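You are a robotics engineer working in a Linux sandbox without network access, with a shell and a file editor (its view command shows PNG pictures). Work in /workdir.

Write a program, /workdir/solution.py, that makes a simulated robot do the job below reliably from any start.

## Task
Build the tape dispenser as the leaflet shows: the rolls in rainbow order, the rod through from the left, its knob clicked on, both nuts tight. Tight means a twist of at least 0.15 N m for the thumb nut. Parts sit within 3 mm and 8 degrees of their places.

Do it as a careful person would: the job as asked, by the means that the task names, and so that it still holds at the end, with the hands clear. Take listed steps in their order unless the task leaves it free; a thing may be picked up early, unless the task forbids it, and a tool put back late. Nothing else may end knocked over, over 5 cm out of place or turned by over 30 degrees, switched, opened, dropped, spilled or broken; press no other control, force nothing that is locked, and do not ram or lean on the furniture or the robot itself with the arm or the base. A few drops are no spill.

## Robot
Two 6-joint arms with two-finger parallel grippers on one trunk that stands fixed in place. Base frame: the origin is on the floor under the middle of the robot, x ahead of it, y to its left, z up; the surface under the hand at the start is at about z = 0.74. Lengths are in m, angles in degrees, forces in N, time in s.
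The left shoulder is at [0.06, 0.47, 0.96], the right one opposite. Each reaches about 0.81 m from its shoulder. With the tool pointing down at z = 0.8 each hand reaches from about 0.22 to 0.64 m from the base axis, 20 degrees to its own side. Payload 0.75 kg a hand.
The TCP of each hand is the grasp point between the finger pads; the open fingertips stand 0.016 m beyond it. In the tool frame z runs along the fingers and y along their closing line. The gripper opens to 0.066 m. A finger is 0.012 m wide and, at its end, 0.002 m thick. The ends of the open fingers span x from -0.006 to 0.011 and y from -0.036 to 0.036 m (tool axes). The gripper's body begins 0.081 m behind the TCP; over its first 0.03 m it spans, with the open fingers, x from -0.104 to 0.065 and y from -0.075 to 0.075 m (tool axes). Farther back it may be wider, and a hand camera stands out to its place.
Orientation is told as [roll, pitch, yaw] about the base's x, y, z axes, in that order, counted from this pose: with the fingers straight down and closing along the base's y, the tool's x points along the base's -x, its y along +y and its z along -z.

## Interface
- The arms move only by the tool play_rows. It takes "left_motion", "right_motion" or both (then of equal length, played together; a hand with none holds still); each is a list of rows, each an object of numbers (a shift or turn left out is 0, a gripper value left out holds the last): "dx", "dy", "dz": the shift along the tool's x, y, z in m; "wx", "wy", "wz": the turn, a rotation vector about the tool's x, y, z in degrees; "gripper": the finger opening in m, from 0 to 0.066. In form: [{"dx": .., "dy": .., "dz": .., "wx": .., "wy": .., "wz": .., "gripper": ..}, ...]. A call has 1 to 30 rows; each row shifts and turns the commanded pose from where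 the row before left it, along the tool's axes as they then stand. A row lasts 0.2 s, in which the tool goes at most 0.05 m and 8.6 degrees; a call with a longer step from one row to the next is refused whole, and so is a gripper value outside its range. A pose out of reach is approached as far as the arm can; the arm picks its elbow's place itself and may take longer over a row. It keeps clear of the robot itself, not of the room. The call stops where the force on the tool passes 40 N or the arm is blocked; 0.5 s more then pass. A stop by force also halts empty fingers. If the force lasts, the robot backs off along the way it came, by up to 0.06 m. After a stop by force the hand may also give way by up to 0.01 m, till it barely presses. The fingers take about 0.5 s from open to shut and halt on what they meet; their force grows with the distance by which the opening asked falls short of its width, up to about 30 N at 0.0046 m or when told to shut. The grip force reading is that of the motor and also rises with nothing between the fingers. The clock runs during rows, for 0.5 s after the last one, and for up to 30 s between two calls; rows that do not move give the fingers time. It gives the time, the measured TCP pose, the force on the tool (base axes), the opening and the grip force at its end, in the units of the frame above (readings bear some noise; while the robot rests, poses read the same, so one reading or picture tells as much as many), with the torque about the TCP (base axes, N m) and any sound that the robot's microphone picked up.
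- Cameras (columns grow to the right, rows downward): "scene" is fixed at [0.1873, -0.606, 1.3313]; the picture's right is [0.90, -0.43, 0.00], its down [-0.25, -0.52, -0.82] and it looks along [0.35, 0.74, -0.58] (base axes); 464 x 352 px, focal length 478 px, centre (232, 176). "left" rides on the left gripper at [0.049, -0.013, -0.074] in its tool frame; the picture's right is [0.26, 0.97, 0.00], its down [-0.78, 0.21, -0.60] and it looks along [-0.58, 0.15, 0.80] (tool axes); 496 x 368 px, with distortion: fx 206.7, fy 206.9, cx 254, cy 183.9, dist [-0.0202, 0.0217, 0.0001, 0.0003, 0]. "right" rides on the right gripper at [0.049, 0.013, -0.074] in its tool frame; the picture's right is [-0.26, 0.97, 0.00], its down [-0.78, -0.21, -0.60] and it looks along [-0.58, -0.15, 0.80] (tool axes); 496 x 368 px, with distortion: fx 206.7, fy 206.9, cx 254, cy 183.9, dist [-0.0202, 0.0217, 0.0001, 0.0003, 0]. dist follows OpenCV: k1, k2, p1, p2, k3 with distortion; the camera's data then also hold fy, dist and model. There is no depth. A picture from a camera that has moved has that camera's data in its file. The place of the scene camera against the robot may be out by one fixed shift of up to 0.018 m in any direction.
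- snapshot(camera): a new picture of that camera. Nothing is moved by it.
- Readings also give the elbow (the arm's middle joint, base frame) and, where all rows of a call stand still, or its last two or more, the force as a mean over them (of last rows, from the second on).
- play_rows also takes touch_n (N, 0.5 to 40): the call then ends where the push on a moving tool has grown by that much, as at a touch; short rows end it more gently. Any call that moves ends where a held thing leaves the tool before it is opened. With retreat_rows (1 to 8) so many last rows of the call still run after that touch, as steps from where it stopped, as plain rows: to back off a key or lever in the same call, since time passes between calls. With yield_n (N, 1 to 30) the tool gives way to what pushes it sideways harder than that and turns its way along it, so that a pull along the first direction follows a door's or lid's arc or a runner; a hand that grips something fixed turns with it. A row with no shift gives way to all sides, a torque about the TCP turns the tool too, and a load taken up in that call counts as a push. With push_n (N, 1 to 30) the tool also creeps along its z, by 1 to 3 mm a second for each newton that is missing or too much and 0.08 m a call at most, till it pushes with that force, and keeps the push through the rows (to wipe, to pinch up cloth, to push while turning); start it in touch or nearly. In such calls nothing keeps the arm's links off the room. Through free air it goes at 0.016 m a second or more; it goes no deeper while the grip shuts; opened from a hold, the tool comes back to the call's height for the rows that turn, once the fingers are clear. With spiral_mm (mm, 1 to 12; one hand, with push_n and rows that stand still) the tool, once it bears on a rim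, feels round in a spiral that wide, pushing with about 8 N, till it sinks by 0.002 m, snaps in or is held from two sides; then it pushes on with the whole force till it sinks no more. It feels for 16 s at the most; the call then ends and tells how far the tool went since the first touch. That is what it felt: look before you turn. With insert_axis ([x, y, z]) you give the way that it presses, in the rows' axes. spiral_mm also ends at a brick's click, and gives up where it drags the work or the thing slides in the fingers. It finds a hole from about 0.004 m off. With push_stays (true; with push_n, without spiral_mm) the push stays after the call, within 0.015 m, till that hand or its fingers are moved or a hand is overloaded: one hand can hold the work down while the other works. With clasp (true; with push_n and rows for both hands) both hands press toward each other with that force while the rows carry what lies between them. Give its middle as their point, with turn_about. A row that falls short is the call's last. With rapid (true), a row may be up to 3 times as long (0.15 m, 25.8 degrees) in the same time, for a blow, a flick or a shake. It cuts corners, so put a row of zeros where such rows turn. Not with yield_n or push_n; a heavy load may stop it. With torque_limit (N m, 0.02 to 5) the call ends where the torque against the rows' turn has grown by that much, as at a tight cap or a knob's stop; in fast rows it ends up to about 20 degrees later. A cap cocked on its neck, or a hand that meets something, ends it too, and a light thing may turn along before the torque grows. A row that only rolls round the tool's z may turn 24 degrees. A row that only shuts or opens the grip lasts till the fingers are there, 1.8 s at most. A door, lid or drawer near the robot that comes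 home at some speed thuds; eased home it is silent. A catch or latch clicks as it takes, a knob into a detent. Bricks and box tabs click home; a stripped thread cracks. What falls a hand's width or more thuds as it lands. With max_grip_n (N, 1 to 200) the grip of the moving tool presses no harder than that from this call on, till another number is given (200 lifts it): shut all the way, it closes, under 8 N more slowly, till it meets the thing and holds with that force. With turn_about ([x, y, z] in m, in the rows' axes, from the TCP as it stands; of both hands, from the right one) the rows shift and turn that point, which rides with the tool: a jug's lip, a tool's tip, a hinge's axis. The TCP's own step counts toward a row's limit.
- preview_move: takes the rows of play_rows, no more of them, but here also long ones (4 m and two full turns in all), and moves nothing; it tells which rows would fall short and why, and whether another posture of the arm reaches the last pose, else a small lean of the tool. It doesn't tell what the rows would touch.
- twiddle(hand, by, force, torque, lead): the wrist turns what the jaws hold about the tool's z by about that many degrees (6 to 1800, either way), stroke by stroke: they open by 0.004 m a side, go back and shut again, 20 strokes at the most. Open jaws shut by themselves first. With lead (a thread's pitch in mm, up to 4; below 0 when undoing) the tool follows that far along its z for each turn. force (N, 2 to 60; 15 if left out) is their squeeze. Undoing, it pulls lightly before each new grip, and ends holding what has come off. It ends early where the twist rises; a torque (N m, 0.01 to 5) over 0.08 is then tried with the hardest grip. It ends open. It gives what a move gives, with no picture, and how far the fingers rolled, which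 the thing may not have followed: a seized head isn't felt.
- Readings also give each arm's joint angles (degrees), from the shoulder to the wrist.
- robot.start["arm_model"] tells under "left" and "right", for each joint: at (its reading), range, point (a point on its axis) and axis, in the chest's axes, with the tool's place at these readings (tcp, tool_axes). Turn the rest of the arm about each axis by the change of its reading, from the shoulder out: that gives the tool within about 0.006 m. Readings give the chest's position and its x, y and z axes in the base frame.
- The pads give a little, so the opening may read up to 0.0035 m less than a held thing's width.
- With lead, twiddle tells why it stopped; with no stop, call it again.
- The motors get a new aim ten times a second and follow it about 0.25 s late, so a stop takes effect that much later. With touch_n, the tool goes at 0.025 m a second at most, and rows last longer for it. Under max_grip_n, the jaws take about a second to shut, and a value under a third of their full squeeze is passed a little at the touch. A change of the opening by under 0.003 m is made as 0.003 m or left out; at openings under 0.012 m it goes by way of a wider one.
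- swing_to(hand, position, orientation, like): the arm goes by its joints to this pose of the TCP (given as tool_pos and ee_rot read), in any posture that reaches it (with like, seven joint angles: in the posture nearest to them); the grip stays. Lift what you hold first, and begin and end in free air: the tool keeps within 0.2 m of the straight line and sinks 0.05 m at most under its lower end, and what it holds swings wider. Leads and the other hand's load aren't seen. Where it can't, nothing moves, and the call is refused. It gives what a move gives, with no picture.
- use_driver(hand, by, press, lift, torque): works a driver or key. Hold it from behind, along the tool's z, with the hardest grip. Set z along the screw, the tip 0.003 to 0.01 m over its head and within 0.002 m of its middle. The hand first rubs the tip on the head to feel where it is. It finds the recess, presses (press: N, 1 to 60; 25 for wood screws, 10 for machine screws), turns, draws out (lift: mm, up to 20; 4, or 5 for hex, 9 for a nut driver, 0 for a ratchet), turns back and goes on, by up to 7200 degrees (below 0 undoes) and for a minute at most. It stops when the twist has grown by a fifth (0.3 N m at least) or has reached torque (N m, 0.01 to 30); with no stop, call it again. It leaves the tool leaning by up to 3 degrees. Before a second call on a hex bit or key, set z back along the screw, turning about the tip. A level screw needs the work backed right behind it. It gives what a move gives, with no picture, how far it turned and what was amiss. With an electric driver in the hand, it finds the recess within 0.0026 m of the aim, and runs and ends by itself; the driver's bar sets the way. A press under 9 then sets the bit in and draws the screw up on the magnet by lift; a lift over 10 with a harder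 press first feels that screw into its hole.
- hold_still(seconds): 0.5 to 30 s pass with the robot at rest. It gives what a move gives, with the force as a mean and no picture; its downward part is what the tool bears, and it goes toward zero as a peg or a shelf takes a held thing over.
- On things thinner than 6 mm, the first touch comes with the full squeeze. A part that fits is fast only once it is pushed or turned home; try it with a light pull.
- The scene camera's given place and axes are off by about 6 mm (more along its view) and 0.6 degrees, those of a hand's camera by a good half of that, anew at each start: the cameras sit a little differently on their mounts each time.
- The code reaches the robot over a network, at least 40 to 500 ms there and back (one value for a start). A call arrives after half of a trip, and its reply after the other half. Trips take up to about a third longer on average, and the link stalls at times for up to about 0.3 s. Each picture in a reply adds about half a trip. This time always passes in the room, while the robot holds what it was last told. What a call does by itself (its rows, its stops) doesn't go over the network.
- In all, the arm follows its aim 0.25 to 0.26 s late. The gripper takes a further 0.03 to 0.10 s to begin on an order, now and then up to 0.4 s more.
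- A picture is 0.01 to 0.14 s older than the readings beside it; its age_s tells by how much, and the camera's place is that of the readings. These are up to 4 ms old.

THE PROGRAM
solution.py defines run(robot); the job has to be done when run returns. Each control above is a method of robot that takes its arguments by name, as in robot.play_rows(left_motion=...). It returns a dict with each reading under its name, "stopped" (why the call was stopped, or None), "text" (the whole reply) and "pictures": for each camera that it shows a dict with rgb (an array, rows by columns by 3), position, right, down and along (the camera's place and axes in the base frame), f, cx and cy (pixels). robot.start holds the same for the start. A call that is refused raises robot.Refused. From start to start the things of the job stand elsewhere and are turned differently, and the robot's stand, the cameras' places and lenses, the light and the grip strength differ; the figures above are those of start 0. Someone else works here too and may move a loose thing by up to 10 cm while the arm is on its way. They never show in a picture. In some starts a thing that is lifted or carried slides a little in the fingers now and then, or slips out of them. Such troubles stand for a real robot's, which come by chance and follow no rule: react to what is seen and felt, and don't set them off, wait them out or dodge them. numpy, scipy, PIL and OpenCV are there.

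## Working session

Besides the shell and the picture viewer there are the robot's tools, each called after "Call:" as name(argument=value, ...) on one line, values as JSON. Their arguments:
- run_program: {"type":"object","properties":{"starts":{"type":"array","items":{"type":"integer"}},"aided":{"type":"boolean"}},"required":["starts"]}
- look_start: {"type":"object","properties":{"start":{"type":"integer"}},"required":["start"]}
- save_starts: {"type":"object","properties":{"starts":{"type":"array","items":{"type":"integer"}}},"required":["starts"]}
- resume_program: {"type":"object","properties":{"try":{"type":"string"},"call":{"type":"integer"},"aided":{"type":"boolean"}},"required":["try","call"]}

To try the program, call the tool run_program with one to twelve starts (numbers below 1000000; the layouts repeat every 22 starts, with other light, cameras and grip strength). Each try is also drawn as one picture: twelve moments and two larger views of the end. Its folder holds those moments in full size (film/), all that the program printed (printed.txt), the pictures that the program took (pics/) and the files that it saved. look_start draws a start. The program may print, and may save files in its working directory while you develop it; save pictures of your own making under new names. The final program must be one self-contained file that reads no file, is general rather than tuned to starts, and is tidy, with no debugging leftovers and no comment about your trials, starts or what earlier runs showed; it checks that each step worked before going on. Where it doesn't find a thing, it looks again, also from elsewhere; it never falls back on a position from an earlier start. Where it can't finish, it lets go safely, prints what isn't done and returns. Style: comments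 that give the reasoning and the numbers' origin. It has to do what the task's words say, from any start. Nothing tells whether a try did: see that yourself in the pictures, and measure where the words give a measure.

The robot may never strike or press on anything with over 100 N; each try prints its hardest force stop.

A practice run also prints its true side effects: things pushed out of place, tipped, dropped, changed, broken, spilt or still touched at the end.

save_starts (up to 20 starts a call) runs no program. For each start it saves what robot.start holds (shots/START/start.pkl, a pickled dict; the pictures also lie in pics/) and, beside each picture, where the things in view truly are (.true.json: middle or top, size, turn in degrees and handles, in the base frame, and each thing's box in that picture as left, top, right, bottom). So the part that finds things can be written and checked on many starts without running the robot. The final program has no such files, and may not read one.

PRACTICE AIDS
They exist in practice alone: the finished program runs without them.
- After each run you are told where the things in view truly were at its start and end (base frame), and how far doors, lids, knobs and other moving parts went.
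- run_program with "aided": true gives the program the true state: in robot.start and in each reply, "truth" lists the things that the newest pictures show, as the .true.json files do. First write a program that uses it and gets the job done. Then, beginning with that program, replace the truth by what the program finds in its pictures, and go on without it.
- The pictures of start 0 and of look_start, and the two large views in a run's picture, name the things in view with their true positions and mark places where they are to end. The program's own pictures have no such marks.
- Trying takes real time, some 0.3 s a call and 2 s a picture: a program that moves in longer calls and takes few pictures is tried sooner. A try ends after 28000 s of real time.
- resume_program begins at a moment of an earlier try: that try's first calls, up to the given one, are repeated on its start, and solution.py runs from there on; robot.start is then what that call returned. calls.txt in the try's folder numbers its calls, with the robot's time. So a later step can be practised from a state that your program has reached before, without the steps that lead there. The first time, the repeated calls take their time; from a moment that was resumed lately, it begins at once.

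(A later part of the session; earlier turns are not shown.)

```bash
cd /workdir && cat src/40_plan.py src/47_station.py src/50_motion.py
```

```text
# ---------------------------------------------------------------------------- planning

# The joints' ranges, less a margin. A straighter elbow reads its own friction as a force stop,
# and near a straight wrist the two rolling joints would have to race.
LOWEST = np.array([-60, -70, 36, -150, 10, -168])
HIGHEST = np.array([120, 67.5, 165, 150, 121, 168])
STEEPEST = 58.0  # the hand's body meets the table if the tool leans farther
PLAY = 9 * MM    # the jaws open this much wider than what they are to take
DETOUR = 5.0     # the cost of putting a thing down on the way to take it anew


def gaps(solids, obstacles, enough):
    """Least distance, up to enough, from each of a stack of placings of some solids to the obstacles."""
    least = np.full(len(solids[0][1]), enough)
    others = [(hull, inv(pose), carry(pose, hull.centre[None])[0]) for shape, pose in obstacles for hull in shape.hulls]
    for shape, poses in solids:
        for hull in shape.hulls:
            centres = carry(poses, hull.centre[None])
            apart = norm(centres - np.reshape([each[2] for each in others], (-1, 3))) - [each[0].radius for each in others]
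            for k in np.flatnonzero(apart.min(0) < hull.radius + enough):
                other, back, _ = others[k]
                near = np.flatnonzero((apart[:, k] < hull.radius + least) & (least > 0))
                near = near[other.parted(hull, back @ poses[near]) < least[near]]
                near = near[hull.parted(other, inv(back @ poses[near])) < least[near]]
                if len(near):
                    least[near] = np.minimum(least[near], other.gap(hull, back @ poses[near]))
    return least


def tilt_of(tools):
    return np.degrees(np.arccos(np.clip(-tools[..., 2, 2], -1, 1)))


def stretch_cost(shoulder, elbow):
    return np.where((elbow < LOWEST[2]) | (shoulder > HIGHEST[1]), UNABLE, (np.maximum(72 - elbow, 0) / 20) ** 2)


def posture_cost(joints):
    wrist = (np.maximum(30 - joints[..., 4], 0) / 15) ** 2 + (joints[..., 3] / 110) ** 2 + (joints[..., 5] / 250) ** 2
    outside = ((joints < LOWEST) | (joints > HIGHEST)).any(-1)
    return stretch_cost(joints[..., 1], joints[..., 2]) + wrist + UNABLE * outside


def holds(kind, pose):
    """All tool poses from above that hold a thing lying so, with the number of each one's grasp and a cost for leaning."""
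    tools = combine(pose, SYMMETRY[kind], GRASPS[kind].poses)
    # Jaws that do not close level press the thing on its support, and the lower finger soon meets that.
    slant = np.abs(tools[:, 2, 1])
    rows = np.flatnonzero((tilt_of(tools) < STEEPEST) & (slant < 0.6))
    return tools[rows], rows % len(GRASPS[kind].poses), (tilt_of(tools[rows]) / 55) ** 2 + (slant[rows] / 0.45) ** 2


def least_by(numbers, costs, count):
    """The least cost (last axis) for each number below count."""
    return np.stack([costs[..., numbers == k].min(-1, initial=UNABLE) for k in range(count)], -1)


class Planner:
    """Chooses grasps, ways and places to look from. It moves nothing."""

    def __init__(self, world):
        self.world = world
        self.arms = world.arms

    def other(self, arm):
        return self.arms[arm is self.arms[0]]

    def standing(self, but=()):
        """Solids of the things that no hand holds, but for some and what rides on them."""
        return [(thing.shape, thing.pose) for thing in self.world.things
                if not {thing, thing.parent} & {*but, *self.arms}]

    def room(self, arm, joints, width, but=(), rival=(), loaded=False):
        """The room around a hand for each row of joints, in mm as they count for a finger, up to 10.

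        The hand's body swings farther and is known less well, so it needs more. The robot itself
        keeps its arms apart, so the rival's solids need the most.
        """
        solids, obstacles = arm.solids(joints, width), self.standing(but)
        fine = solids[:2] + [(thing.shape, solids[2][1] @ thing.local)
                             for thing in self.world.things if loaded and thing.parent is arm]
        rooms = [gaps(fine, obstacles, 10 * MM), gaps(solids[2:], obstacles, 25 * MM) / 2.5]
        if rival:
            rooms.append((gaps(fine + solids[2:], rival, 45 * MM) - 15 * MM) / 3)
        for group, floor, share in ((fine, TABLE - 6 * MM, 1), (solids[2:], TABLE, 0.4)):
            points = np.hstack([carry(poses, hull.points[::3]) for shape, poses in group for hull in shape.hulls])
            rooms.append((points[..., 2].min(1) - floor) * share)
            # The clutter's heights are upper bounds, so reaching into them is costly but not ruled out.
            above = (points[..., 2] - self.world.clutter.height(points)).min(1)
            rooms.append(np.interp(above, (-0.04, 0, 0.012), (1.2 * MM, 4 * MM, 10 * MM)))
        return np.min(rooms, 0) / MM

    def price(self, arm, tools, widths, costs=0.0, **around):
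        """The cost of putting the tool in each pose with its fingers so wide."""
        joints = arm.joints_for(tools)
        costs = costs + posture_cost(joints)
        able = np.flatnonzero(costs < UNABLE)
        if len(able):
            room = self.room(arm, joints[able], np.broadcast_to(widths, costs.shape)[able], **around)
            costs[able] += np.where(room < 0.3, UNABLE, (np.maximum(6 - room, 0) / 2.2) ** 2)
        return costs

    def handling(self, arm, thing, pose, play, wanted=None):
        """For each grasp: the cost of the best tool pose on a thing lying so, and that pose. play is the opening to spare."""
        grasps = GRASPS[thing.kind]
        tools, numbers, costs = holds(thing.kind, pose)
        if wanted is not None:
            costs[~wanted[numbers]] = UNABLE
        costs = self.price(arm, tools, grasps.widths[numbers] + play, costs, but=[thing])
        best = np.tile(EYE, (len(grasps.poses), 1, 1))
        for row in np.argsort(-costs):
            best[numbers[row]] = tools[row]
        return least_by(numbers, costs, len(grasps.poses)), best

    def rough(self, arm, kind, local, carriers):
        """The same from reach alone, for a thing that rides on each of a stack of level carriers."""
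        tools, numbers, costs = holds(kind, local)
        wrists = carry(inv(arm.root) @ carriers, tools[:, :3, 3] - HAND * tools[:, :3, 2])
        return least_by(numbers, costs + stretch_cost(*arm.reach(wrists)[1:]), len(GRASPS[kind].poses))

    def transfer(self, thing, seat, hands, direct=False):
        """The next carry of a thing toward its seat, which only the given hands may fill.

        Returns the whole cost, the arm, the tool's pose on the thing, its width there, and where to put it.
        """
        grasps = GRASPS[thing.kind]
        takes = {arm: self.handling(arm, thing, thing.pose, PLAY) for arm in self.arms}
        # Plates are let go short of their seats and slide home, which leaves the fingers room beside the rolls.
        released = mm(z=4 * (thing.kind in PLATES)) @ seat.pose
        puts = {arm: self.handling(arm, thing, released, PLAY / 3)[0] + grasps.costs for arm in hands}

        def cheapest(onward, place):
            arm = min(onward, key=lambda arm: (takes[arm][0] + onward[arm]).min())
            costs = takes[arm][0] + onward[arm]
            return costs.min(), arm, takes[arm][1][costs.argmin()], grasps.widths[costs.argmin()], place

        best = cheapest(puts, seat)
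        floor = min(take[0].min() for take in takes.values()) + min(put.min() for put in puts.values()) + DETOUR
        if direct or best[0] < floor + 1:
            return best
        places, guesses = self.stopovers(thing), []
        for place in places:
            there = {arm: self.rough(arm, thing.kind, place.pose, EYE) for arm in self.arms}
            guesses.append(min((takes[arm][0] + there[arm]).min() for arm in takes)
                           + min((there[arm] + puts[arm]).min() for arm in puts) + DETOUR)
        for k in np.argsort(guesses)[:12]:
            if guesses[k] < min(best[0] - 1, UNABLE):
                pose = places[k].pose
                later = min((self.handling(arm, thing, pose, PLAY, puts[arm] < UNABLE)[0] + puts[arm]).min() for arm in puts)
                first = {arm: self.handling(arm, thing, pose, PLAY / 3, takes[arm][0] < UNABLE)[0] + later + DETOUR
                         for arm in takes}
                best = min(best, cheapest(first, places[k]), key=lambda option: option[0])
        return best

    def stopovers(self, thing):
        """Where a thing can wait for another grasp: plates and rolls in free seats, all but plates on the mat."""
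        seats = free_seats(self.world, thing.kind) if thing.kind in PLATES + ["roll"] else []
        if thing.kind in PLATES:
            return seats
        rests = RESTS[thing.kind][:1 if thing.kind == "roll" else None]
        poses = self.free_spots(thing, rests, np.arange(0, 360, 360 if thing.kind == "roll" else 20))
        return seats + [Seat(None, pose) for pose in self.world.random.permutation(poses)[:400]]

    def free_spots(self, thing, rests, yaws, margin=0.025):
        """Poses for a thing on the bare mat, with a margin to everything else."""
        x, y = np.mgrid[0.24:0.62:0.03, -0.3:0.3:0.03].reshape(2, -1)
        poses = combine(shift(np.c_[x, y, 0 * x + TABLE]), turn(Z, yaws), rests)
        outline = np.vstack([hull.points[::4] for hull in thing.shape.hulls[:2]])
        poses = poses[self.world.clutter.distance(carry(poses, outline)).min(1) > margin]
        return poses[gaps([(thing.shape, poses)], self.standing([thing]), margin) >= margin] if len(poses) else poses

    def route(self, arm, goal, width):
        """Joints along a way to the goal that keeps clear of everything, as low as it can be; or None."""
        rival = self.other(arm).solids(self.other(arm).joints, self.other(arm).width)
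        ends = np.array([arm.joints, arm.joints_for(goal)])
        for height in (0, 0.09, 0.13, 0.18, 0.24, 0.32):
            over = np.array([arm.pose, goal])
            over[:, 2, 3] = np.maximum(over[:, 2, 3], TABLE + height)
            turning = np.clip(arm.joints_for(over), np.minimum(LOWEST, ends), np.maximum(HIGHEST, ends))
            stops = [ends[0], *turning, ends[1]]
            path = np.vstack([np.linspace(a, b, int(np.abs((b - a) / (1, 1, 1, 3, 3, 5)).max()) + 2)
                              for a, b in zip(stops, stops[1:])])
            room = self.room(arm, path, width, rival=rival, loaded=True)
            places = arm.pose_at(path)[:, :3, 3]
            # Near a tight start or goal the way may be as tight as they are.
            need = np.min([room[end] - 1 + norm(places - places[end]) / MM / 8 for end in (0, -1)], 0)
            if (room >= np.minimum(need, 9.5)).all():
                return path
        return None

    def viewpoints(self, arm, targets, rival, distance=0.15, unlike=()):
        """Tool poses, best first, from which a hand's camera sees the target points.

        They keep clear of the rival's solids, and differ in direction from the given sight lines.
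        """
        centre = targets.mean(0)
        ahead = np.degrees(np.arctan2(*(centre - arm.shoulder)[1::-1]))
        tools = combine(shift(centre), turn(Z, ahead + np.array([-35, 0, 35])), turn(Y, (0, -25, -50)), TOOL_DOWN,
                        turn(Z, np.arange(0, 360, 30)))
        # This sight line passes just beyond the open fingertips, where they hide nothing.
        sight = arm.mount[:3, :3] @ unit(Z - 0.25 * Y)
        reaches = distance * np.array([1, 1.3, 1.8])
        tools = combine(tools, shift(-arm.mount[:3, 3] - np.outer(reaches, sight)))
        joints, eyes = arm.joints_for(tools), (tools @ arm.mount)[:, :3, 3]
        costs = 3 * np.log(norm(eyes - centre) / distance) + np.abs(joints - arm.joints).sum(1) / 400
        for line in unlike:
            costs += 3 * np.maximum(unit(centre - eyes) @ line, 0) ** 4
        near = [thing for thing in self.world.things if norm(thing.pose[:3, 3] - centre) < 12 * MM]
        for target in targets:
            hidden = np.zeros(len(tools), bool)
            for shape, pose in [*rival, *self.standing(near)]:
                for hull in shape.hulls:
                    hidden |= hull.blocks(carry(inv(pose), target[None])[0], carry(inv(pose), eyes), -1 * MM)
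            costs += hidden * 6 / len(targets)
        first = np.argsort(costs + posture_cost(joints))[:120]
        costs = self.price(arm, tools[first], WIDE, costs[first], rival=rival)
        order = np.argsort(costs)
        return tools[first[order[costs[order] < 12]]]
# ---------------------------------------------------------------------------- where to build

class Station:
    """Chooses where the base is to stand, and the way to slide it there.

    The rod needs 0.2 m of free run before one end and the knob a hand at the other, so the base
    can seldom stay as it lies. Its poses are a grid of 10 mm and 10 degrees through the present one.
    """

    STEP = np.array([0.01, 0.01, 10])

    def __init__(self, planner):
        self.planner, self.world, self.arms = planner, planner.world, planner.arms
        self.base = self.world.all("base")[0]
        pose = self.base.pose
        here = np.r_[pose[:2, 3], np.degrees(np.arctan2(pose[1, 0], pose[0, 0]))]
        low, high = (np.rint((np.r_[corner, here[2]] - here) / self.STEP).astype(int) for corner in ((0.22, -0.3), (0.56, 0.16)))
        low, high = np.minimum(low, (0, 0, -24)), np.maximum(high, (0, 0, 24))
        self.numbers = np.arange(np.prod(high - low + 1), dtype=np.int32).reshape(high - low + 1)
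        self.places = here + (np.indices(self.numbers.shape).reshape(3, -1).T + low) * self.STEP
        self.start = self.numbers[tuple(-low)]
        others = Clutter(tops_of([thing for thing in self.world.things if self.base not in (thing, thing.parent)]))
        outline = np.unique(self.base.shape.hulls[0].points * (1, 1, 0), axis=0)
        self.room, self.margin = np.zeros((2, len(self.places)))
        for part in np.array_split(self.numbers.ravel(), 40):
            points = carry(self.poses(self.places[part]), outline)
            self.room[part], self.margin[part] = (each.distance(points).min(1) / MM for each in (others, self.world.clutter))

    @staticmethod
    def poses(places):
        return shift(np.insert(places[:, :2], 2, TABLE, 1)) @ turn(Z, places[:, 2])

    def ways(self):
        """The cost of sliding the base to each pose, and the pose that comes before it on the way."""
        toll = 1 + (np.maximum(22 - self.room, 0) / 5) ** 2 + (np.maximum(12 - self.margin, 0) / 4) ** 2
        toll[self.room < min(self.room[self.start], 7)] = UNABLE
        toll += np.min([self.planner.rough(arm, "base", EYE, self.poses(self.places)).min(1) for arm in self.arms], 0)
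        links = []
        for step in list(itertools.product((-1, 0, 1), repeat=3))[:13]:
            a, b = (self.numbers[tuple(slice(k * side > 0, -1 if k * side < 0 else None) for k in step)].ravel() for side in (1, -1))
            free = toll[a] + toll[b] < UNABLE
            links.append(((toll[a] + toll[b])[free] / 2 * norm(np.array(step) * (1, 1, 1.5)), a[free], b[free]))
        costs, a, b = (np.concatenate(each) for each in zip(*links))
        return csgraph.dijkstra(csr_matrix((costs, (a, b)), (len(toll),) * 2), False, self.start, True)

    def effort(self, bases):
        """A rough cost of all the work with the base in each of these poses."""
        world, planner = self.world, self.planner
        takes = {(arm, thing): np.minimum(planner.handling(arm, thing, thing.pose, PLAY)[0], 30)
                 for arm in self.arms for thing in world.things if thing.kind not in CARRIERS}

        def puts(kind, local):
            return {arm: planner.rough(arm, kind, local, bases) + GRASPS[kind].costs for arm in self.arms}

        def fitting(thing, put, detour=DETOUR + 2):
            take = min(takes[arm, thing].min() for arm in self.arms)
            return np.min([np.minimum((takes[arm, thing] + put[arm]).min(1), take + detour + put[arm].min(1)) for arm in put], 0)

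        def handover(put):
            return sum(each.min(-1) for each in put.values())

        total = sum(fitting(roll, puts("roll", SEATS["roll", "base"][roll.number])) for roll in world.all("roll"))
        total += sum(fitting(bar, puts("bar", SEATS["bar", "base"][0])) for bar in world.all("bar"))
        for kind in PLATES:
            plates = sorted(world.all(kind), key=lambda plate: plate.pose[1, 3])
            slots = [puts(kind, local) for local in SEATS[kind, "base"]]
            shared = min((sum(takes[arm, plate].min() for arm in self.arms) for plate in plates), default=UNABLE)
            detour = DETOUR + np.minimum(shared, np.min([handover(slot) for slot in slots], 0))
            total += np.min([sum(fitting(*pair, detour) for pair in zip(plates[::way], slots)) for way in (1, -1)], 0)
        # The rod and the knob are pressed together between the two hands.
        home, out = (puts("rod", SEATS["rod", "base"][0] @ mm(x)) for x in (0, -200))
        knob = puts("knob", SEATS["knob", "base"][0])
        total += np.min([fitting(world.all("rod")[0], {first: 2 * home[first] + out[first]})
                         + fitting(world.all("knob")[0], {second: 2 * knob[second]})
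                         for first, second in itertools.permutations(self.arms)], 0)
        for wrists in np.swapaxes(carry(bases, SEATS["nut", "base"][:, :3, 3] + (HAND + FINGERTIP * MM) * Z), 0, 1):
            total += 3 * np.min([stretch_cost(*arm.reach(carry(inv(arm.root), wrists))[1:]) for arm in self.arms], 0)
        # The rod passes over the racks, which are empty by then.
        heights = np.maximum(tops_of(world.all("rest", "bar", "knob")), world.clutter.heights)
        run = carry(bases, mm(np.r_[-310:-100:15, 100:150:15], AXIS_Y)[:, :3, 3])
        return total + (np.maximum(40 - Clutter(heights * (heights > 18)).distance(run).min(1) / MM, 0) / 5) ** 2

    def best_way(self, goal=None):
        """Poses along the way to the best place, or to the given one."""
        costs, before = self.ways()
        able = np.flatnonzero(np.isfinite(costs))
        if goal is None:
            able = able[(self.room[able] > 10) & (self.margin[able] > 4)]
            able = np.r_[self.start, self.world.random.permutation(able)[:8000]]
            effort = np.concatenate([self.effort(self.poses(self.places[part])) for part in np.array_split(able, 2)])
            scores = effort + costs[able] / 50 + (np.maximum(25 - self.room[able], 0) / 8) ** 2 + DETOUR * (able != self.start)
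            trace("station", self.places[able[scores.argmin()]], "effort", effort[scores.argmin()], "way", costs[able[scores.argmin()]])
        else:
            poses = self.poses(self.places[able])
            scores = norm(poses[:, :3, 3] - goal[:3, 3]) / MM + angle_between(poses, goal) + costs[able] / 1000
        way = [able[scores.argmin()]]
        while way[0] != self.start:
            way.insert(0, before[way[0]])
        return self.poses(gaussian_filter1d(np.repeat(self.places[[way[0], *way, way[-1]]], 3, 0), 3, 0, mode="nearest"))
# ---------------------------------------------------------------------------- motion

# Friction holds each joint until its command leads it by this much (degrees, from the readings).
FRICTION = np.array([0.15, 0.9, 0.33, 0.14, 0.15, 0.14])
# A joint that is made to move at all stops about this far from where it should.
SCATTER = np.array([0.04, 0.2, 0.12, 0.07, 0.08, 0.1])
LONGEST_ROW = spread(48, 8.4)[[0, 3]]


class Rig:
    """Moves the arms to where they are really meant to be, in spite of their friction and sag."""

    def __init__(self, robot):
        self.robot = robot
        self.world = World(robot.start)
        self.arms = self.world.arms

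    def call(self, name, **arguments):
        reply = getattr(self.robot, name)(**arguments)
        for arm in self.arms:
            arm.update(reply)
        return reply

    def snapshot(self, arm):
        picture = Picture(self.robot.snapshot(camera=arm.name)["pictures"][arm.name], arm, self.arms)
        trace_picture(self, picture)
        return picture

    def play(self, commands, width=None, **options):
        """Send joint commands, one a row, to one arm or both."""
        count = max(len(joints) for joints in commands.values())
        poses = np.stack([np.r_[[arm.command], arm.forward(joints[np.minimum(np.arange(count), len(joints) - 1)])]
                          for arm, joints in commands.items()], 1)
        steps = []
        for moves in inv(poses[:-1]) @ poses[1:]:
            parts = int(max((norm(twist_of(move).reshape(2, 3)) / LONGEST_ROW).max() for move in moves)) + 1
            stops = np.stack([blend(EYE, move, np.linspace(0, 1, parts + 1)) for move in moves], 1)
            steps.extend(inv(stops[:-1]) @ stops[1:])
        for first in range(0, len(steps), 30):
            motions = {}
            for k, arm in enumerate(commands):
                rows = motions[arm.name + "_motion"] = []
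                for step in steps[first:first + 30]:
                    numbers = (twist_of(step[k]) / spread(1000, 1)).round(8).tolist()
                    rows.append(dict(zip(("dx", "dy", "dz", "wx", "wy", "wz"), numbers)))
                    arm.command = arm.command @ step[k]
                if width is not None:
                    rows[0]["gripper"] = float(width)
            reply = self.call("play_rows", **motions, **options)
            if reply["stopped"]:
                for arm in commands:
                    arm.command = arm.read_pose
                break
        return reply

    def lead(self, arm, path):
        """Commands that make the joints follow a path: each is pulled ahead the way it has to go."""
        pull = np.clip((arm.inverse(arm.command) - arm.joints - arm.sag(arm.joints)) / FRICTION, -0.5, 0.5)
        commands, passed = [], arm.joints
        for joints in path:
            going = np.abs(joints - passed) > 0.015
            pull = np.where(going, np.sign(joints - passed), pull)
            passed = np.where(going, joints, passed)
            commands.append(joints + arm.sag(joints) + pull * FRICTION)
        return np.array(commands)

    def follow(self, paths, free=True, **options):
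        before = {arm: arm.joints for arm in paths}
        commands = {arm: self.lead(arm, path) for arm, path in paths.items()}
        reply = self.play(commands, **options)
        if free and not reply["stopped"]:
            for arm, path in paths.items():
                pull = (commands[arm][-1] - path[-1] - arm.sag(path[-1])) / FRICTION
                trace_move(arm, before[arm], path, commands[arm], pull)
                short = np.clip(path[-1] - arm.joints, -FRICTION, FRICTION)
                arm.trim = arm.trim + np.where(np.abs(pull) > 0.99, 0.15 * short, 0)
        return reply

    def pace(self, arm, path, speed):
        """Joints a row apart along a dense path, at up to this speed (mm a second) and easing out."""
        poses = arm.forward(path)
        lengths = np.maximum(norm(np.diff(poses[:, :3, 3], axis=0)) / MM, 4.5 * angle_between(poses[:-1], poses[1:]))
        lengths = np.r_[0, np.cumsum(lengths + 1e-6)]
        shares = np.linspace(0, 1, int(1.25 * lengths[-1] / (0.2 * speed)) + 3)[1:]
        marks = lengths[-1] * np.r_[0.6 * shares + 0.4 * np.sin(shares * np.pi / 2) ** 2, 1]
        return np.stack([np.interp(marks, lengths, joint) for joint in path.T], -1)

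    def glide(self, arm, goal, speed=60.0, **options):
        """Go straight."""
        path = arm.joints_for(blend(arm.pose, goal, np.linspace(0, 1, 40)))
        return self.follow({arm: self.pace(arm, path, speed)}, **options)

    def grip(self, arm, width, **options):
        return self.call("play_rows", **{arm.name + "_motion": [{"gripper": float(width)}]}, **options)

    def settle(self, arm, goal, frame, limits, rounds=8):
        """Bring a frame that rides on the tool within limits (a twist in its axes) of where the goal puts it.

        Each joint that is moved adds its scatter, so only those are moved that pay their way.
        """
        choices = np.array(list(itertools.product((0, 1), repeat=6)))[1:]
        for _ in range(rounds):
            back = inv(arm.pose @ frame)
            miss = twist_of(back @ goal @ frame) / limits
            if np.abs(miss).max() < 1:
                return True
            slopes = np.array([twist_of(back @ pose @ frame) for pose in arm.pose_at(arm.joints + 0.01 * np.eye(6))])
            slopes = slopes.T / 0.01 / limits[:, None] * choices[:, None]
            steps = np.linalg.pinv(slopes) @ miss
            expected = norm(dot(slopes, steps[:, None]) - miss) ** 2 + ((slopes * SCATTER) ** 2).sum((1, 2))
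            self.follow({arm: arm.joints + np.outer((0.5, 1, 1), steps[expected.argmin()])})
        return False
```

```bash
cd /workdir && cat src/45_find.py; cat dev/lib.py dev/rec.py; cat tmp/f.py tmp/s.py; cat ed.py o m
```

```text
# ---------------------------------------------------------------------------- finding things

# The air over the table, in cells of 4 mm at some heights (mm).
CELL = 4 * MM
GRID = np.moveaxis(np.mgrid[0.16:0.84:CELL, -0.52:0.52:CELL], 0, -1)
LEVELS = np.array([2, 6, 10, 15, 21, 28, 36, 46, 58, 72, 86, 100])
LEVEL_OF = np.abs(np.arange(101)[:, None] - LEVELS).argmin(1)
HUES = np.exp(1j * np.radians([0, 27, 55, 130, 215, 275]))  # of the rainbow's colours


def cell_of(points):
    cells = np.clip((points[..., :2] - GRID[0, 0]) / CELL + 0.5, 0, np.subtract(GRID.shape[:2], 1)).astype(np.int32)
    return cells[..., 0], cells[..., 1]


def disc(radius):
    return cv2.getStructuringElement(cv2.MORPH_ELLIPSE, (2 * radius + 1,) * 2)


def middle(tints):
    return complex(np.median(np.real(tints)), np.median(np.imag(tints)))


def tops_of(things):
    """The height (mm) of these things over each cell."""
    tops = np.zeros(GRID.shape[:2], np.float32)
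    for thing in things:
        for hull in thing.shape.hulls:
            corners = carry(thing.pose, hull.corners)
            outline = cv2.convexHull(np.stack(cell_of(corners)[::-1], -1))
            tops = np.maximum(tops, cv2.fillConvexPoly(0 * tops, outline, (corners[:, 2].max() - TABLE) / MM))
    return tops


def mismatch(shape, poses, pictures, samples, cap):
    """For each pose: how far its edges lie from like edges in the pictures, as a share of the cap (pixels)."""
    rows = np.unique(np.linspace(0, len(shape.edges) - 1, samples).astype(int))
    # A pose that is hardly seen must not win, so each starts with a few poor samples.
    total, count = np.full(len(poses), 0.3 * len(rows)), np.full(len(poses), 0.4 * len(rows))
    for picture in pictures:
        between = inv(picture.pose) @ poses
        shown = np.flatnonzero(picture.inside(picture.pixels(between[:, :3, 3]), -10))
        for near in np.array_split(shown, len(shown) // 1500 + 1):
            turned = np.swapaxes(between[near, :3, :3], 1, 2)
            places, tangents, seen = shape.facing(-dot(turned, between[near, None, :3, 3]), rows)
            places, tangents = carry(between[near], places), tangents @ turned
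            along = tangents[..., :2] * places[..., 2:] - places[..., :2] * tangents[..., 2:]
            bins = np.rint(np.arctan2(along[..., 0], -along[..., 1]) / np.pi * EDGE_BINS).astype(int) % EDGE_BINS
            distance = picture.edge_distance[(bins, *picture.index(picture.pixels(places)))]
            seen &= distance < 255
            total[near] += (np.minimum(distance / (4 * cap), 1) * seen).sum(1)
            count[near] += seen.sum(1)
    return total / count


def apart(kind, poses, pose):
    """How far (m) each of the poses leaves a thing's corners from where one pose has them, its symmetry aside."""
    corners = np.vstack([hull.corners for hull in SHAPES[kind].hulls])
    return KDTree(carry(pose, corners)).query(carry(poses, corners[::3]))[0].max(-1)


def convincing(thing):
    """The share of edge samples that a true pose finds at least; a wrong one finds about half by chance.

    A rack is found before its load, which hides many of its edges.
    """
    return 0.52 if thing.kind in CARRIERS[1:] else 0.7


class Clutter:
    """How high the things that are not part of the kit stand, at the most."""

    def __init__(self, heights):
        self.heights = heights.astype(np.float32)
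        self.distances = cv2.distanceTransform((heights == 0).astype(np.uint8), cv2.DIST_L2, 3) * CELL

    def height(self, points):
        heights = self.heights[cell_of(points)]
        return np.where(heights > 0, TABLE + heights * MM, 0)

    def distance(self, points):
        return self.distances[cell_of(points)]


class Search:
    """Finds things anywhere in a set of pictures that were taken while nothing moved."""

    def __init__(self, world, pictures):
        self.world, self.pictures = world, pictures
        self.seen = self.full = None

    def mat_tint(self, arm):
        """The commonest colour that a camera sees on the middle of the table."""
        if arm not in self.world.mat:
            spots = np.insert(GRID[30:110:4, 65:195:4].reshape(-1, 2), 2, TABLE, 1)
            tints = np.concatenate([np.where(picture.hidden, np.nan, picture.tints())[picture.index(picture.project(spots))]
                                    for picture in self.pictures if picture.arm is arm])
            tints = tints[~np.isnan(tints)]
            self.world.mat[arm] = max(tints[::len(tints) // 200 + 1], key=lambda tint: (np.abs(tints - tint) < 0.09).sum())
        return self.world.mat[arm]

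    def background(self, picture):
        """Mask of the bare mat, and of the bare wood of the base and the racks."""
        tints, bright = picture.tints(), picture.rgb.mean(2)
        relative = tints / self.mat_tint(picture.arm)
        mask = (np.abs(relative.real - 1.12) < 0.58) & (np.abs(relative.imag) < 0.22)
        parts = picture.cover([(thing.shape, thing.pose) for thing in self.world.things if thing.kind not in CARRIERS], 1)
        for carrier in self.world.all(*CARRIERS):
            bare = picture.cover([(carrier.shape, carrier.pose)], 0) & ~parts & ~picture.hidden
            if bare.any():
                mask |= bare & (np.abs(tints - middle(tints[bare])) < 0.16) & (bright > 0.55 * np.median(bright[bare]))
        return mask

    def carve(self):
        """A cell is empty if the background shows through it; full is the belief, from 0 to 1, that it is not."""
        seen, empty = np.zeros((2, len(LEVELS), *GRID.shape[:2]), np.float32)
        for picture in self.pictures:
            told = ~picture.hidden & (picture.rgb[..., 2] < 250)
            background = self.background(picture) & told
            for k, level in enumerate(LEVELS):
                index = picture.index(picture.project(np.insert(GRID, 2, TABLE + level * MM, 2)))
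                seen[k] += told[index]
                empty[k] += background[index]
        self.seen = seen[0] >= 2
        self.full = np.clip(1 - 2.5 * empty / (seen + 0.1), 0, 1)
        self.full[:2] = self.full[:3].max(0)  # the sides of metal parts mirror the mat

    def clutter(self):
        """What fills cells and is no known thing."""
        heights = np.r_[0, LEVELS + 4][np.cumprod(self.full > 0.6, 0).sum(0)].astype(np.float32)
        heights[(cv2.dilate(tops_of(self.world.things), disc(2)) > 0) | (heights < 8)] = 0
        # Specks are dropped; gaps are closed where a spot of the mat's colour has carved into something.
        return Clutter(cv2.morphologyEx(cv2.morphologyEx(heights, cv2.MORPH_OPEN, disc(3)), cv2.MORPH_CLOSE, disc(4)))

    def guesses(self, kind, turns, count, piled, near):
        """The likeliest poses for a thing that lies, turned in one of the given ways, on the table or piled on known things."""
        tops = tops_of(self.world.things)
        unknown = self.full * (LEVELS[:, None, None] > cv2.dilate(tops, disc(1)))
        # Leaflets and other mats are wider than any thing of the kit; only near a lost thing are they searched.
        allowed = cv2.morphologyEx(unknown[0], cv2.MORPH_OPEN, disc(19 if kind in CARRIERS else 9)) < 0.5
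        if near is not None:
            allowed = (allowed | piled) & (norm(GRID - near[:2]) < 0.14)
        wanted = self.seen & allowed & (cv2.morphologyEx(unknown[:8 if piled else 2].max(0), cv2.MORPH_CLOSE, disc(5)) > 0.3)
        stride = 2 if kind in LONG else 1
        cells = np.argwhere(wanted[::stride, ::stride]) * stride
        tops, unknown = np.pad(cv2.erode(tops, disc(1)) * piled, 40), np.pad(unknown * allowed, ((0,), (40,), (40,)))
        strides, shape = np.array([tops.shape[1], 1]), SHAPES[kind]
        some = self.world.random.permutation(len(shape.inset(0)))[:40]
        places, layers, best = ((cells + 40) @ strides)[:, None], np.array([shape.inset(by)[some] for by in (0, 3, -8)]), []
        for turned in turns:
            points = carry(turned, layers)
            under, inside, outside = places + (np.rint(points[..., :2] / CELL).astype(int) @ strides)[:, None]
            rise = (tops.take(under) - points[0, :, 2] / MM).max(1)
            levels = tops.size * LEVEL_OF.take((rise[:, None] + points[1:, None, :, 2] / MM).astype(int), mode="clip")
            score = (2 * unknown.take(inside + levels[0]) - unknown.take(outside + levels[1])).mean(1)
            keep = np.argsort(-score)[:10 * count // len(turns)]
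            best.append((score[keep], shift(np.c_[GRID[tuple(cells[keep].T)], TABLE + rise[keep] * MM]) @ turned))
        scores, poses = (np.concatenate(each) for each in zip(*best))
        # No single spot may take up all guesses: each further one there counts a little less.
        spots = np.rint(poses[:, :2, 3] / 0.03) @ (100, 1)
        order = np.lexsort((-scores, spots))
        scores[order] -= 5 * (np.arange(len(order)) - np.searchsorted(spots[order], spots[order])) / count
        return poses[np.argsort(-scores)[:count]]

    def refine(self, kind, poses, doubt, others):
        """The few poses, unlike each other and inside none of the others, that fit best after a random walk downhill."""
        shape = SHAPES[kind]

        def fittest(poses, costs, count):
            poses, chosen = poses[np.argsort(costs)[:30 * count]], []
            for other in others:
                cores = carry(inv(other.pose) @ poses, shape.inset(6)[::3])
                poses = poses[np.min([hull.distance(cores).min(1) for hull in other.shape.hulls], 0) > -1 * MM]
            while len(poses) and len(chosen) < count:
                chosen.append(poses[0])
                poses = poses[apart(kind, poses, poses[0]) > 7 * MM]
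            return np.reshape(chosen, (-1, 4, 4))

        poses = fittest(poses, mismatch(shape, poses, self.pictures, 30, 7), 12)
        for size in np.geomspace(0.9, 0.2, 8):
            steps = self.world.random.normal(size=(len(poses), 24, 6)) @ doubt.T * size
            steps[:, 0] = 0
            tried = poses[:, None] @ screw(steps)
            costs = mismatch(shape, tried.reshape(-1, 4, 4), self.pictures, 80, 2 + 3 * size).reshape(-1, 24)
            poses, costs = tried[np.arange(len(poses)), costs.argmin(1)], costs.min(1)
        return fittest(poses, costs, 3)

    def views_of(self, pose, count):
        """The pictures that show a place largest."""
        spots = carry(pose, np.outer((-0.02, 0, 0.02), X))
        return sorted(self.pictures, key=lambda picture: norm(picture.pose[:3, 3] - spots[1])
                      + picture.hidden[picture.index(picture.project(spots))].mean())[:count]

    def accept(self, thing, poses, doubt, parent=None, better=0.0, samples=None):
        """Take the pose whose edges the pictures bear out best, if they do so well enough."""
        world, saved, best = self.world, self.world.save(), (max(better, convincing(thing)), None)
        for pose in poses:
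            pictures = self.views_of(pose, 20 if thing.kind in CARRIERS else 8)
            world.set(thing, pose, doubt, parent)
            share, count = world.adjust(pictures, [thing])[thing]
            trace_try(thing, pose, share, count)
            if count >= (samples or len(thing.shape.edges)) and share > best[0]:
                best = share, world.save()
            world.restore(saved, pictures)
        world.restore(best[1] or saved, self.pictures)
        return best[1] is not None

    def find(self, thing, near=None):
        """Look in the free seats first, then for the thing lying plainly, then for it leaning on something."""
        world, kind = self.world, thing.kind
        seats = free_seats(world, kind)
        if seats:
            costs = mismatch(thing.shape, np.array([seat.pose for seat in seats]), self.pictures, 200, 4)
            if any(self.accept(thing, [seats[k].pose], ANYHOW / 2, seats[k].carrier) for k in np.argsort(costs)[:2]):
                return True
        doubt = ON_TABLE if kind in CARRIERS else ANYHOW
        return any(self.accept(thing, self.refine(kind, self.guesses(kind, *way, near), doubt, world.things), doubt)
                   for way in ((turns_of(kind), 1000, False), (turns_of(kind, world.random), 12000, True)))

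    def track(self, thing):
        """Follow a thing that may have moved a little. False if it is not there, None if it is out of sight."""
        world, saved, pose, doubt = self.world, self.world.save(), thing.pose, play_of(thing)
        world.loosen(thing, doubt)
        share, count = world.adjust(self.views_of(pose, 10), [thing], 6)[thing]
        trace_track(self, thing, pose, share, count)
        if count >= 12 and share < convincing(thing) + 0.1:
            poses = self.refine(thing.kind, pose @ screw(world.random.normal(size=(1500, 6)) @ doubt.T * 4), doubt, [])
            if self.accept(thing, poses, doubt, thing.parent, share + 0.04, 0.7 * count):
                trace_track(self, thing, pose, 9, 0)
                return True
        if count < 12 or share < convincing(thing) - 0.1:
            world.restore(saved, self.pictures)
            return None if count < 12 else False
        return True

    def hue_of(self, roll):
        """The hue of a roll's tape, as a complex number of size 1."""
        normals = turn(X, SPINS)[:, :3, 2] @ roll.pose[:3, :3].T
        spots, tints = roll.pose[:3, 3] + 21 * MM * normals, []
        for picture in self.views_of(roll.pose, 10):
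            index = picture.index(picture.project(spots))
            facing = (dot(normals, unit(picture.pose[:3, 3] - spots)) > 0.3) & (normals[:, 2] > normals[:, 2].max() - 0.4)
            tints.extend(picture.tints()[index][facing & ~picture.hidden[index]])
        return np.exp(1j * np.angle(middle(tints))) if tints else 0


def turns_of(kind, random=None):
    """A thing's plain ways to lie, at every yaw; with a random source, leaning ones."""
    turns = combine(turn(Z, np.arange(0, 360, 4 if kind in LONG else 10)), RESTS[kind])
    turns[:, :3, 3] = 0
    if random and kind not in CARRIERS:
        leans = random.normal(size=(700, 6)) * spread(0, (8, 8, 2) if kind in LONG else (25, 25, 5))
        return screw(leans) @ turns[random.integers(len(turns), size=len(leans))]
    chosen = []
    while len(turns):
        chosen.append(turns[0])
        turns = turns[angle_between(turns[:, None], combine(turns[0], SYMMETRY[kind])).min(1) > 1]
    return np.array(chosen)
"""Loads src/*.py into one namespace for offline work."""
import os
os.environ['OPENBLAS_NUM_THREADS']='1'
import glob,pickle,time,sys
def trace(*a): print(*a)
def trace_picture(rig,p): p.i=rig.robot.n
def trace_move(arm,before,path,commands,pull):
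    with open('moves.pkl','ab') as f: pickle.dump((arm.name,before,path,commands,pull,arm.joints),f)
for _f in sorted(glob.glob('/workdir/src/*.py')): exec(compile(open(_f).read(),_f,'exec'))
np.set_printoptions(suppress=True,linewidth=200,precision=2,floatmode='fixed',sign=' ')
def load(run):
    s=int(run.split('start')[1]); start=pickle.load(open(f'/workdir/shots/{s}/start.pkl','rb'))
    W=World(start); P=[]
    for n,d in start['pictures'].items(): p=W.picture(n,d); p.i=0; P.append(p)
    for i,l in enumerate(pickle.load(open(f'/workdir/runs/{run}/log.pkl','rb'))):
        if l['name']=='snapshot':
            for a in W.arms: a.update(l['last'])
            for n,d in l['r']['pictures'].items(): p=W.picture(n,d); p.i=i+1; P.append(p)
    return W,P
KIND={'dispenser base':'base','plate holder':'plate rack','tape holder':'roll rack','rod rest':'rest','spotted tape roll':'roll','divider':'divider','end plate':'end plate','dispenser rod':'rod','rod knob':'knob','tear bar':'bar','thumb nut':'nut'}
def draw(W,p,things=None,s=3,box=None,robot=False,gam=0.75):
    p.aim(p.jitter); things=W.things if things is None else things
    im=((p.rgb[:,:,::-1]/255)**gam*255).astype('u1')
    x0,y0,x1,y1=box or (0,0,496,368)
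    im=cv2.warpAffine(im,np.array([[s,0,-s*x0+(s-1)/2],[0,s,-s*y0+(s-1)/2]],float),(int((x1-x0)*s),int((y1-y0)*s)),flags=cv2.INTER_CUBIC)
    def pts(P,c,r=1):
        for u in (p.project(P)-(x0,y0))*s+(s-1)/2:
            if abs(u).max()<4000: cv2.circle(im,tuple(np.round(u*16).astype(int)),int(r*16),c,-1,cv2.LINE_AA,4)
    if things:
        for r,P,t in W.visible(p,things): pts(P,(0,0,255),1 if s>1.6 else .5)
    if robot:
        for sh,pose in p.robot_solids():
            for h in sh.hulls: pts(carry(pose,h.points),(0,255,0),1.5)
    cv2.putText(im,str(getattr(p,'i','')),(5,20),0,0.7,(0,255,255),2)
    return im
def around(W,p,c,half,s,things=None,**k):
    p.aim(p.jitter); u=np.round(p.project(np.array(c))).astype(int); return draw(W,p,things,s,(u[0]-half,u[1]-half,u[0]+half,u[1]+half),**k)
def montage(ims,n,f):
    ims=list(ims)
    while len(ims)%n: ims.append(ims[0]*0)
    cv2.imwrite(f,np.vstack([np.hstack(ims[i:i+n]) for i in range(0,len(ims),n)]))
def tw(M): return twist_of(M)/spread(1,1)
def calib(W):
    for a in W.arms: print(a.name,a.offsets,'mount',tw(a.mount@inv(a.read_mount)),'root',tw(shift(-a.shoulder)@a.root@shift(a.shoulder)))
def best_views(W,P,thing,n,local=(0,0,0),key=None):
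    """pictures in which a local point of a thing is nearest and not hidden by the fingers"""
    c=carry(thing.pose,np.array([local])*MM)[0]; out=[]
    for p in P:
        p.aim(p.jitter); u=p.project(c)
        if p.inside(u,15) and not p.cover(p.robot_solids(),4)[int(u[1]),int(u[0])]: out.append((norm(p.pose[:3,3]-c)/p.focal[0],p))
    out.sort(key=lambda x:x[0]); return c,[p for d,p in out[:n]]
def zoomed(W,p,c,half_mm,size=330,**k):
    p.aim(p.jitter); d=(c-p.pose[:3,3])@p.pose[:3,2]; h=half_mm*MM/d*p.focal[0]; u=p.project(np.array(c))
    return cv2.resize(draw(W,p,k.pop('things',None),size/2/h,(u[0]-h,u[1]-h,u[0]+h,u[1]+h),**k),(size,size))
def calls(run):
    out=[]
    with open(f'/workdir/runs/{run}/log.pkl','rb') as f:
        while True:
            try: out.append(pickle.load(f))
            except Exception: return out
def jac(arm,q):
    M=arm.forward(q); D=arm.forward(q+.01*np.eye(6))
    return np.c_[D[:,:3,3]-M[:3,3],Rotation.from_matrix(D[:,:3,:3]@M[:3,:3].T).as_rotvec()].T/(.01*DEG)
def plan_view(W,tag='',s=2,extra=()):
    h=W.clutter.heights; im=cv2.applyColorMap(np.clip(h,0,255).astype('u1'),cv2.COLORMAP_JET); im[h==0]=30
    im=cv2.resize(im[::-1,::-1],None,fx=s,fy=s,interpolation=cv2.INTER_NEAREST)
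    col=dict(red=(0,0,255),orange=(0,140,255),yellow=(0,255,255),green=(0,200,0),blue=(255,120,0),violet=(255,0,170))
    for sh,pose,c in [(t.shape,t.pose,col.get(t.name.split()[0],(220,220,220))) for t in W.things]+list(extra):
        for hull in sh.hulls:
            u=(GRID[-1,-1]-carry(pose,hull.corners)[:,:2])[:,::-1]/CELL*s+s/2
            cv2.polylines(im,[cv2.convexHull((u*16).astype('i4'))],True,c,1,cv2.LINE_AA,4)
    cv2.putText(im,tag,(5,im.shape[0]-8),0,0.5,(255,255,255),1); return im
def trace_try(thing,pose,share,count):
    if os.environ.get('V'): print("   try", thing.name, pose[:3, 3] / MM, "%.2f" % share, count, tw(inv(pose) @ thing.pose))
def f1(v): return '['+' '.join('%.1f'%x for x in np.ravel(v))+']'
def trace_track(S,thing,pose,share,count):
    print('   see',[p.i for p in S.pictures[:2]],thing.name,'%.2f/%d'%(share,count),f1(tw(inv(pose)@thing.pose)))
"""Wraps the robot to log every call (dev only)."""
import pickle,time,sys,numpy as np
class Rec:
    def __init__(s,robot):
        s._r=robot; s.start=robot.start; s.Refused=robot.Refused; s.n=0; s.f=open('log.pkl','wb'); s.last=robot.start; s.truth=robot.start.get('truth',[])
        pickle.dump(dict(name='start',k={},r=robot.start),s.f)
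    def __getattr__(s,name):
        def call(**k):
            r=getattr(s._r,name)(**k); s.n+=1
            if 'left_tool_pos' in r: s.last=r
            if 'truth' in r: s.truth=r['truth']
            pickle.dump(dict(name=name,k=k,r={a:b for a,b in r.items() if a!='pictures'}),s.f); s.f.flush()
            extra={a:b for a,b in r.items() if not any(a.endswith(e) for e in ('tool_pos','ee_rot','force','torque','width','angles','elbow','position','axes','text','truth','pictures','time_s','z of','taken')) and b is not None}
            if extra: print(f'   #{s.n}',name,extra,flush=True)
            return r
        return call
import sys; sys.path.insert(0,'/workdir/dev')
import lib
from lib import *
sys.path.insert(0,'/workdir'); from truth import truth
if not os.environ.get('V'): lib.trace=lambda *a:None
for s in map(int,sys.argv[1:]):
    W0,P=pickle.load(open(glob.glob(f'runs/01[234]_start{s}/survey.pkl')[0],'rb')); t0=time.time(); P=P[1:]
    W=World(pickle.load(open(f'shots/{s}/start.pkl','rb'))); W.arms=W0.arms
    C=W.covariance[:36,:36].copy()
    W.tie(P); S=Search(W,P); S.carve(); miss=[]
    for t in W.kit:
        t1=time.time(); ok=S.find(t); lib.trace(t.name,ok,'%.1f'%(time.time()-t1))
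        if not ok: miss.append(t.name)
        if t.kind=='rest': S.carve()
    for t in W.things: W.set(t,t.pose,ON_TABLE if t.kind in CARRIERS else ANYHOW,t.parent)
    W.covariance[:36,:36]=C; r=W.adjust(P,W.things,3); W.clutter=S.clutter()
    rolls=[t for t in W.things if t.kind=='roll']; hues=np.array([S.hue_of(t) for t in rolls])
    for i,j in zip(*linear_sum_assignment(np.abs(hues[:,None]-HUES)**2)): rolls[i].name=RAINBOW[j]+' roll'; rolls[i].number=j
    E=[]
    for T in truth(s):
        c=[t.pose[:3,3]+(.027*Z if t.kind=='base' else 0) for t in W.things if t.kind==KIND[T['name']]]
        if c: e=np.array(c)-T['centre']; E.append(e[norm(e).argmin()]/MM); norm(e).min()>.02 and print('  off',T['name'],T['centre'],file=sys.stderr)
    E=np.array(E); m=np.median(E,0)
    print(s,'%.0fs'%(time.time()-t0),'miss',miss,'gauge',m.round(1),'worst %.1f'%norm(E-m).max(),'low',[(t.name,round(float(v[0]),2)) for t,v in r.items() if v[0]<.7],'hues',np.sort(np.angle(hues,1)).astype(int),flush=True)
    for p in P:
        for k in('features','edge_distance','hidden'): p.__dict__.pop(k,None)
    pickle.dump((W,P),open(f'tmp/f{s}.pkl','wb'))
import sys; sys.path.insert(0,'/workdir/dev')
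from lib import *
import resource
ims=[]
for s in map(int,sys.argv[1:]):
    W,P=pickle.load(open(f'tmp/f{s}.pkl','rb')); pl=Planner(W); t=time.time(); print(s,end=' ')
    way=Station(pl).best_way(); b=SHAPES['base']
    ims.append(plan_view(W,str(s),1.2,[(b,p,(0,90,90)) for p in way[::15]]+[(b,way[-1],(0,255,0)),(SHAPES['rod'],way[-1]@mm(-200,24),(0,255,0))]))
montage(ims,6,'tmp/a.png'); print(time.time()-t,resource.getrusage(0).ru_maxrss)
def edit(f,*pairs):
    import glob
    f=glob.glob(f'/workdir/src/{f}*')[0] if '/' not in f else f
    s=open(f).read()
    for a,b in zip(pairs[::2],pairs[1::2]):
        if isinstance(a,tuple):
            i=s.index(a[0]); j=s.index(a[1],i+1) if a[1] else len(s); s=s[:i]+b+s[j:]
        else:
            assert a in s,'missing: '+a
            s=s.replace(a,b)
    open(f,'w').write(s)
#!/bin/bash
# prints out.txt of the latest run (optionally of start $1)
d=$(ls -d /workdir/runs/*_start${1:-*} | tail -1); echo $d; sed 's/  */ /g' $d/out.txt | cut -c1-${W:-220}
#!/usr/bin/env python3
# m cols scale x0,y0,x1,y1|- files... -> tmp/a.png
import sys,cv2,numpy as np
n=int(sys.argv[1]); s=float(sys.argv[2]); ims=[]
for f in sys.argv[4:]:
    im=cv2.imread(f)
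    if sys.argv[3]!='-': x0,y0,x1,y1=map(int,sys.argv[3].split(',')); im=im[y0:y1,x0:x1]
    im=cv2.resize(im,None,fx=s,fy=s,interpolation=cv2.INTER_AREA if s<1 else cv2.INTER_CUBIC)
    if ims: im=cv2.resize(im,ims[0].shape[1::-1])
    cv2.putText(im,f.split('/')[-1][:-4],(4,im.shape[0]-6),0,.5,(0,255,255),1); ims.append(im)
while len(ims)%n: ims.append(ims[0]*0)
cv2.imwrite('/workdir/tmp/a.png',np.vstack([np.hstack(ims[i:i+n]) for i in range(0,len(ims),n)]))
```

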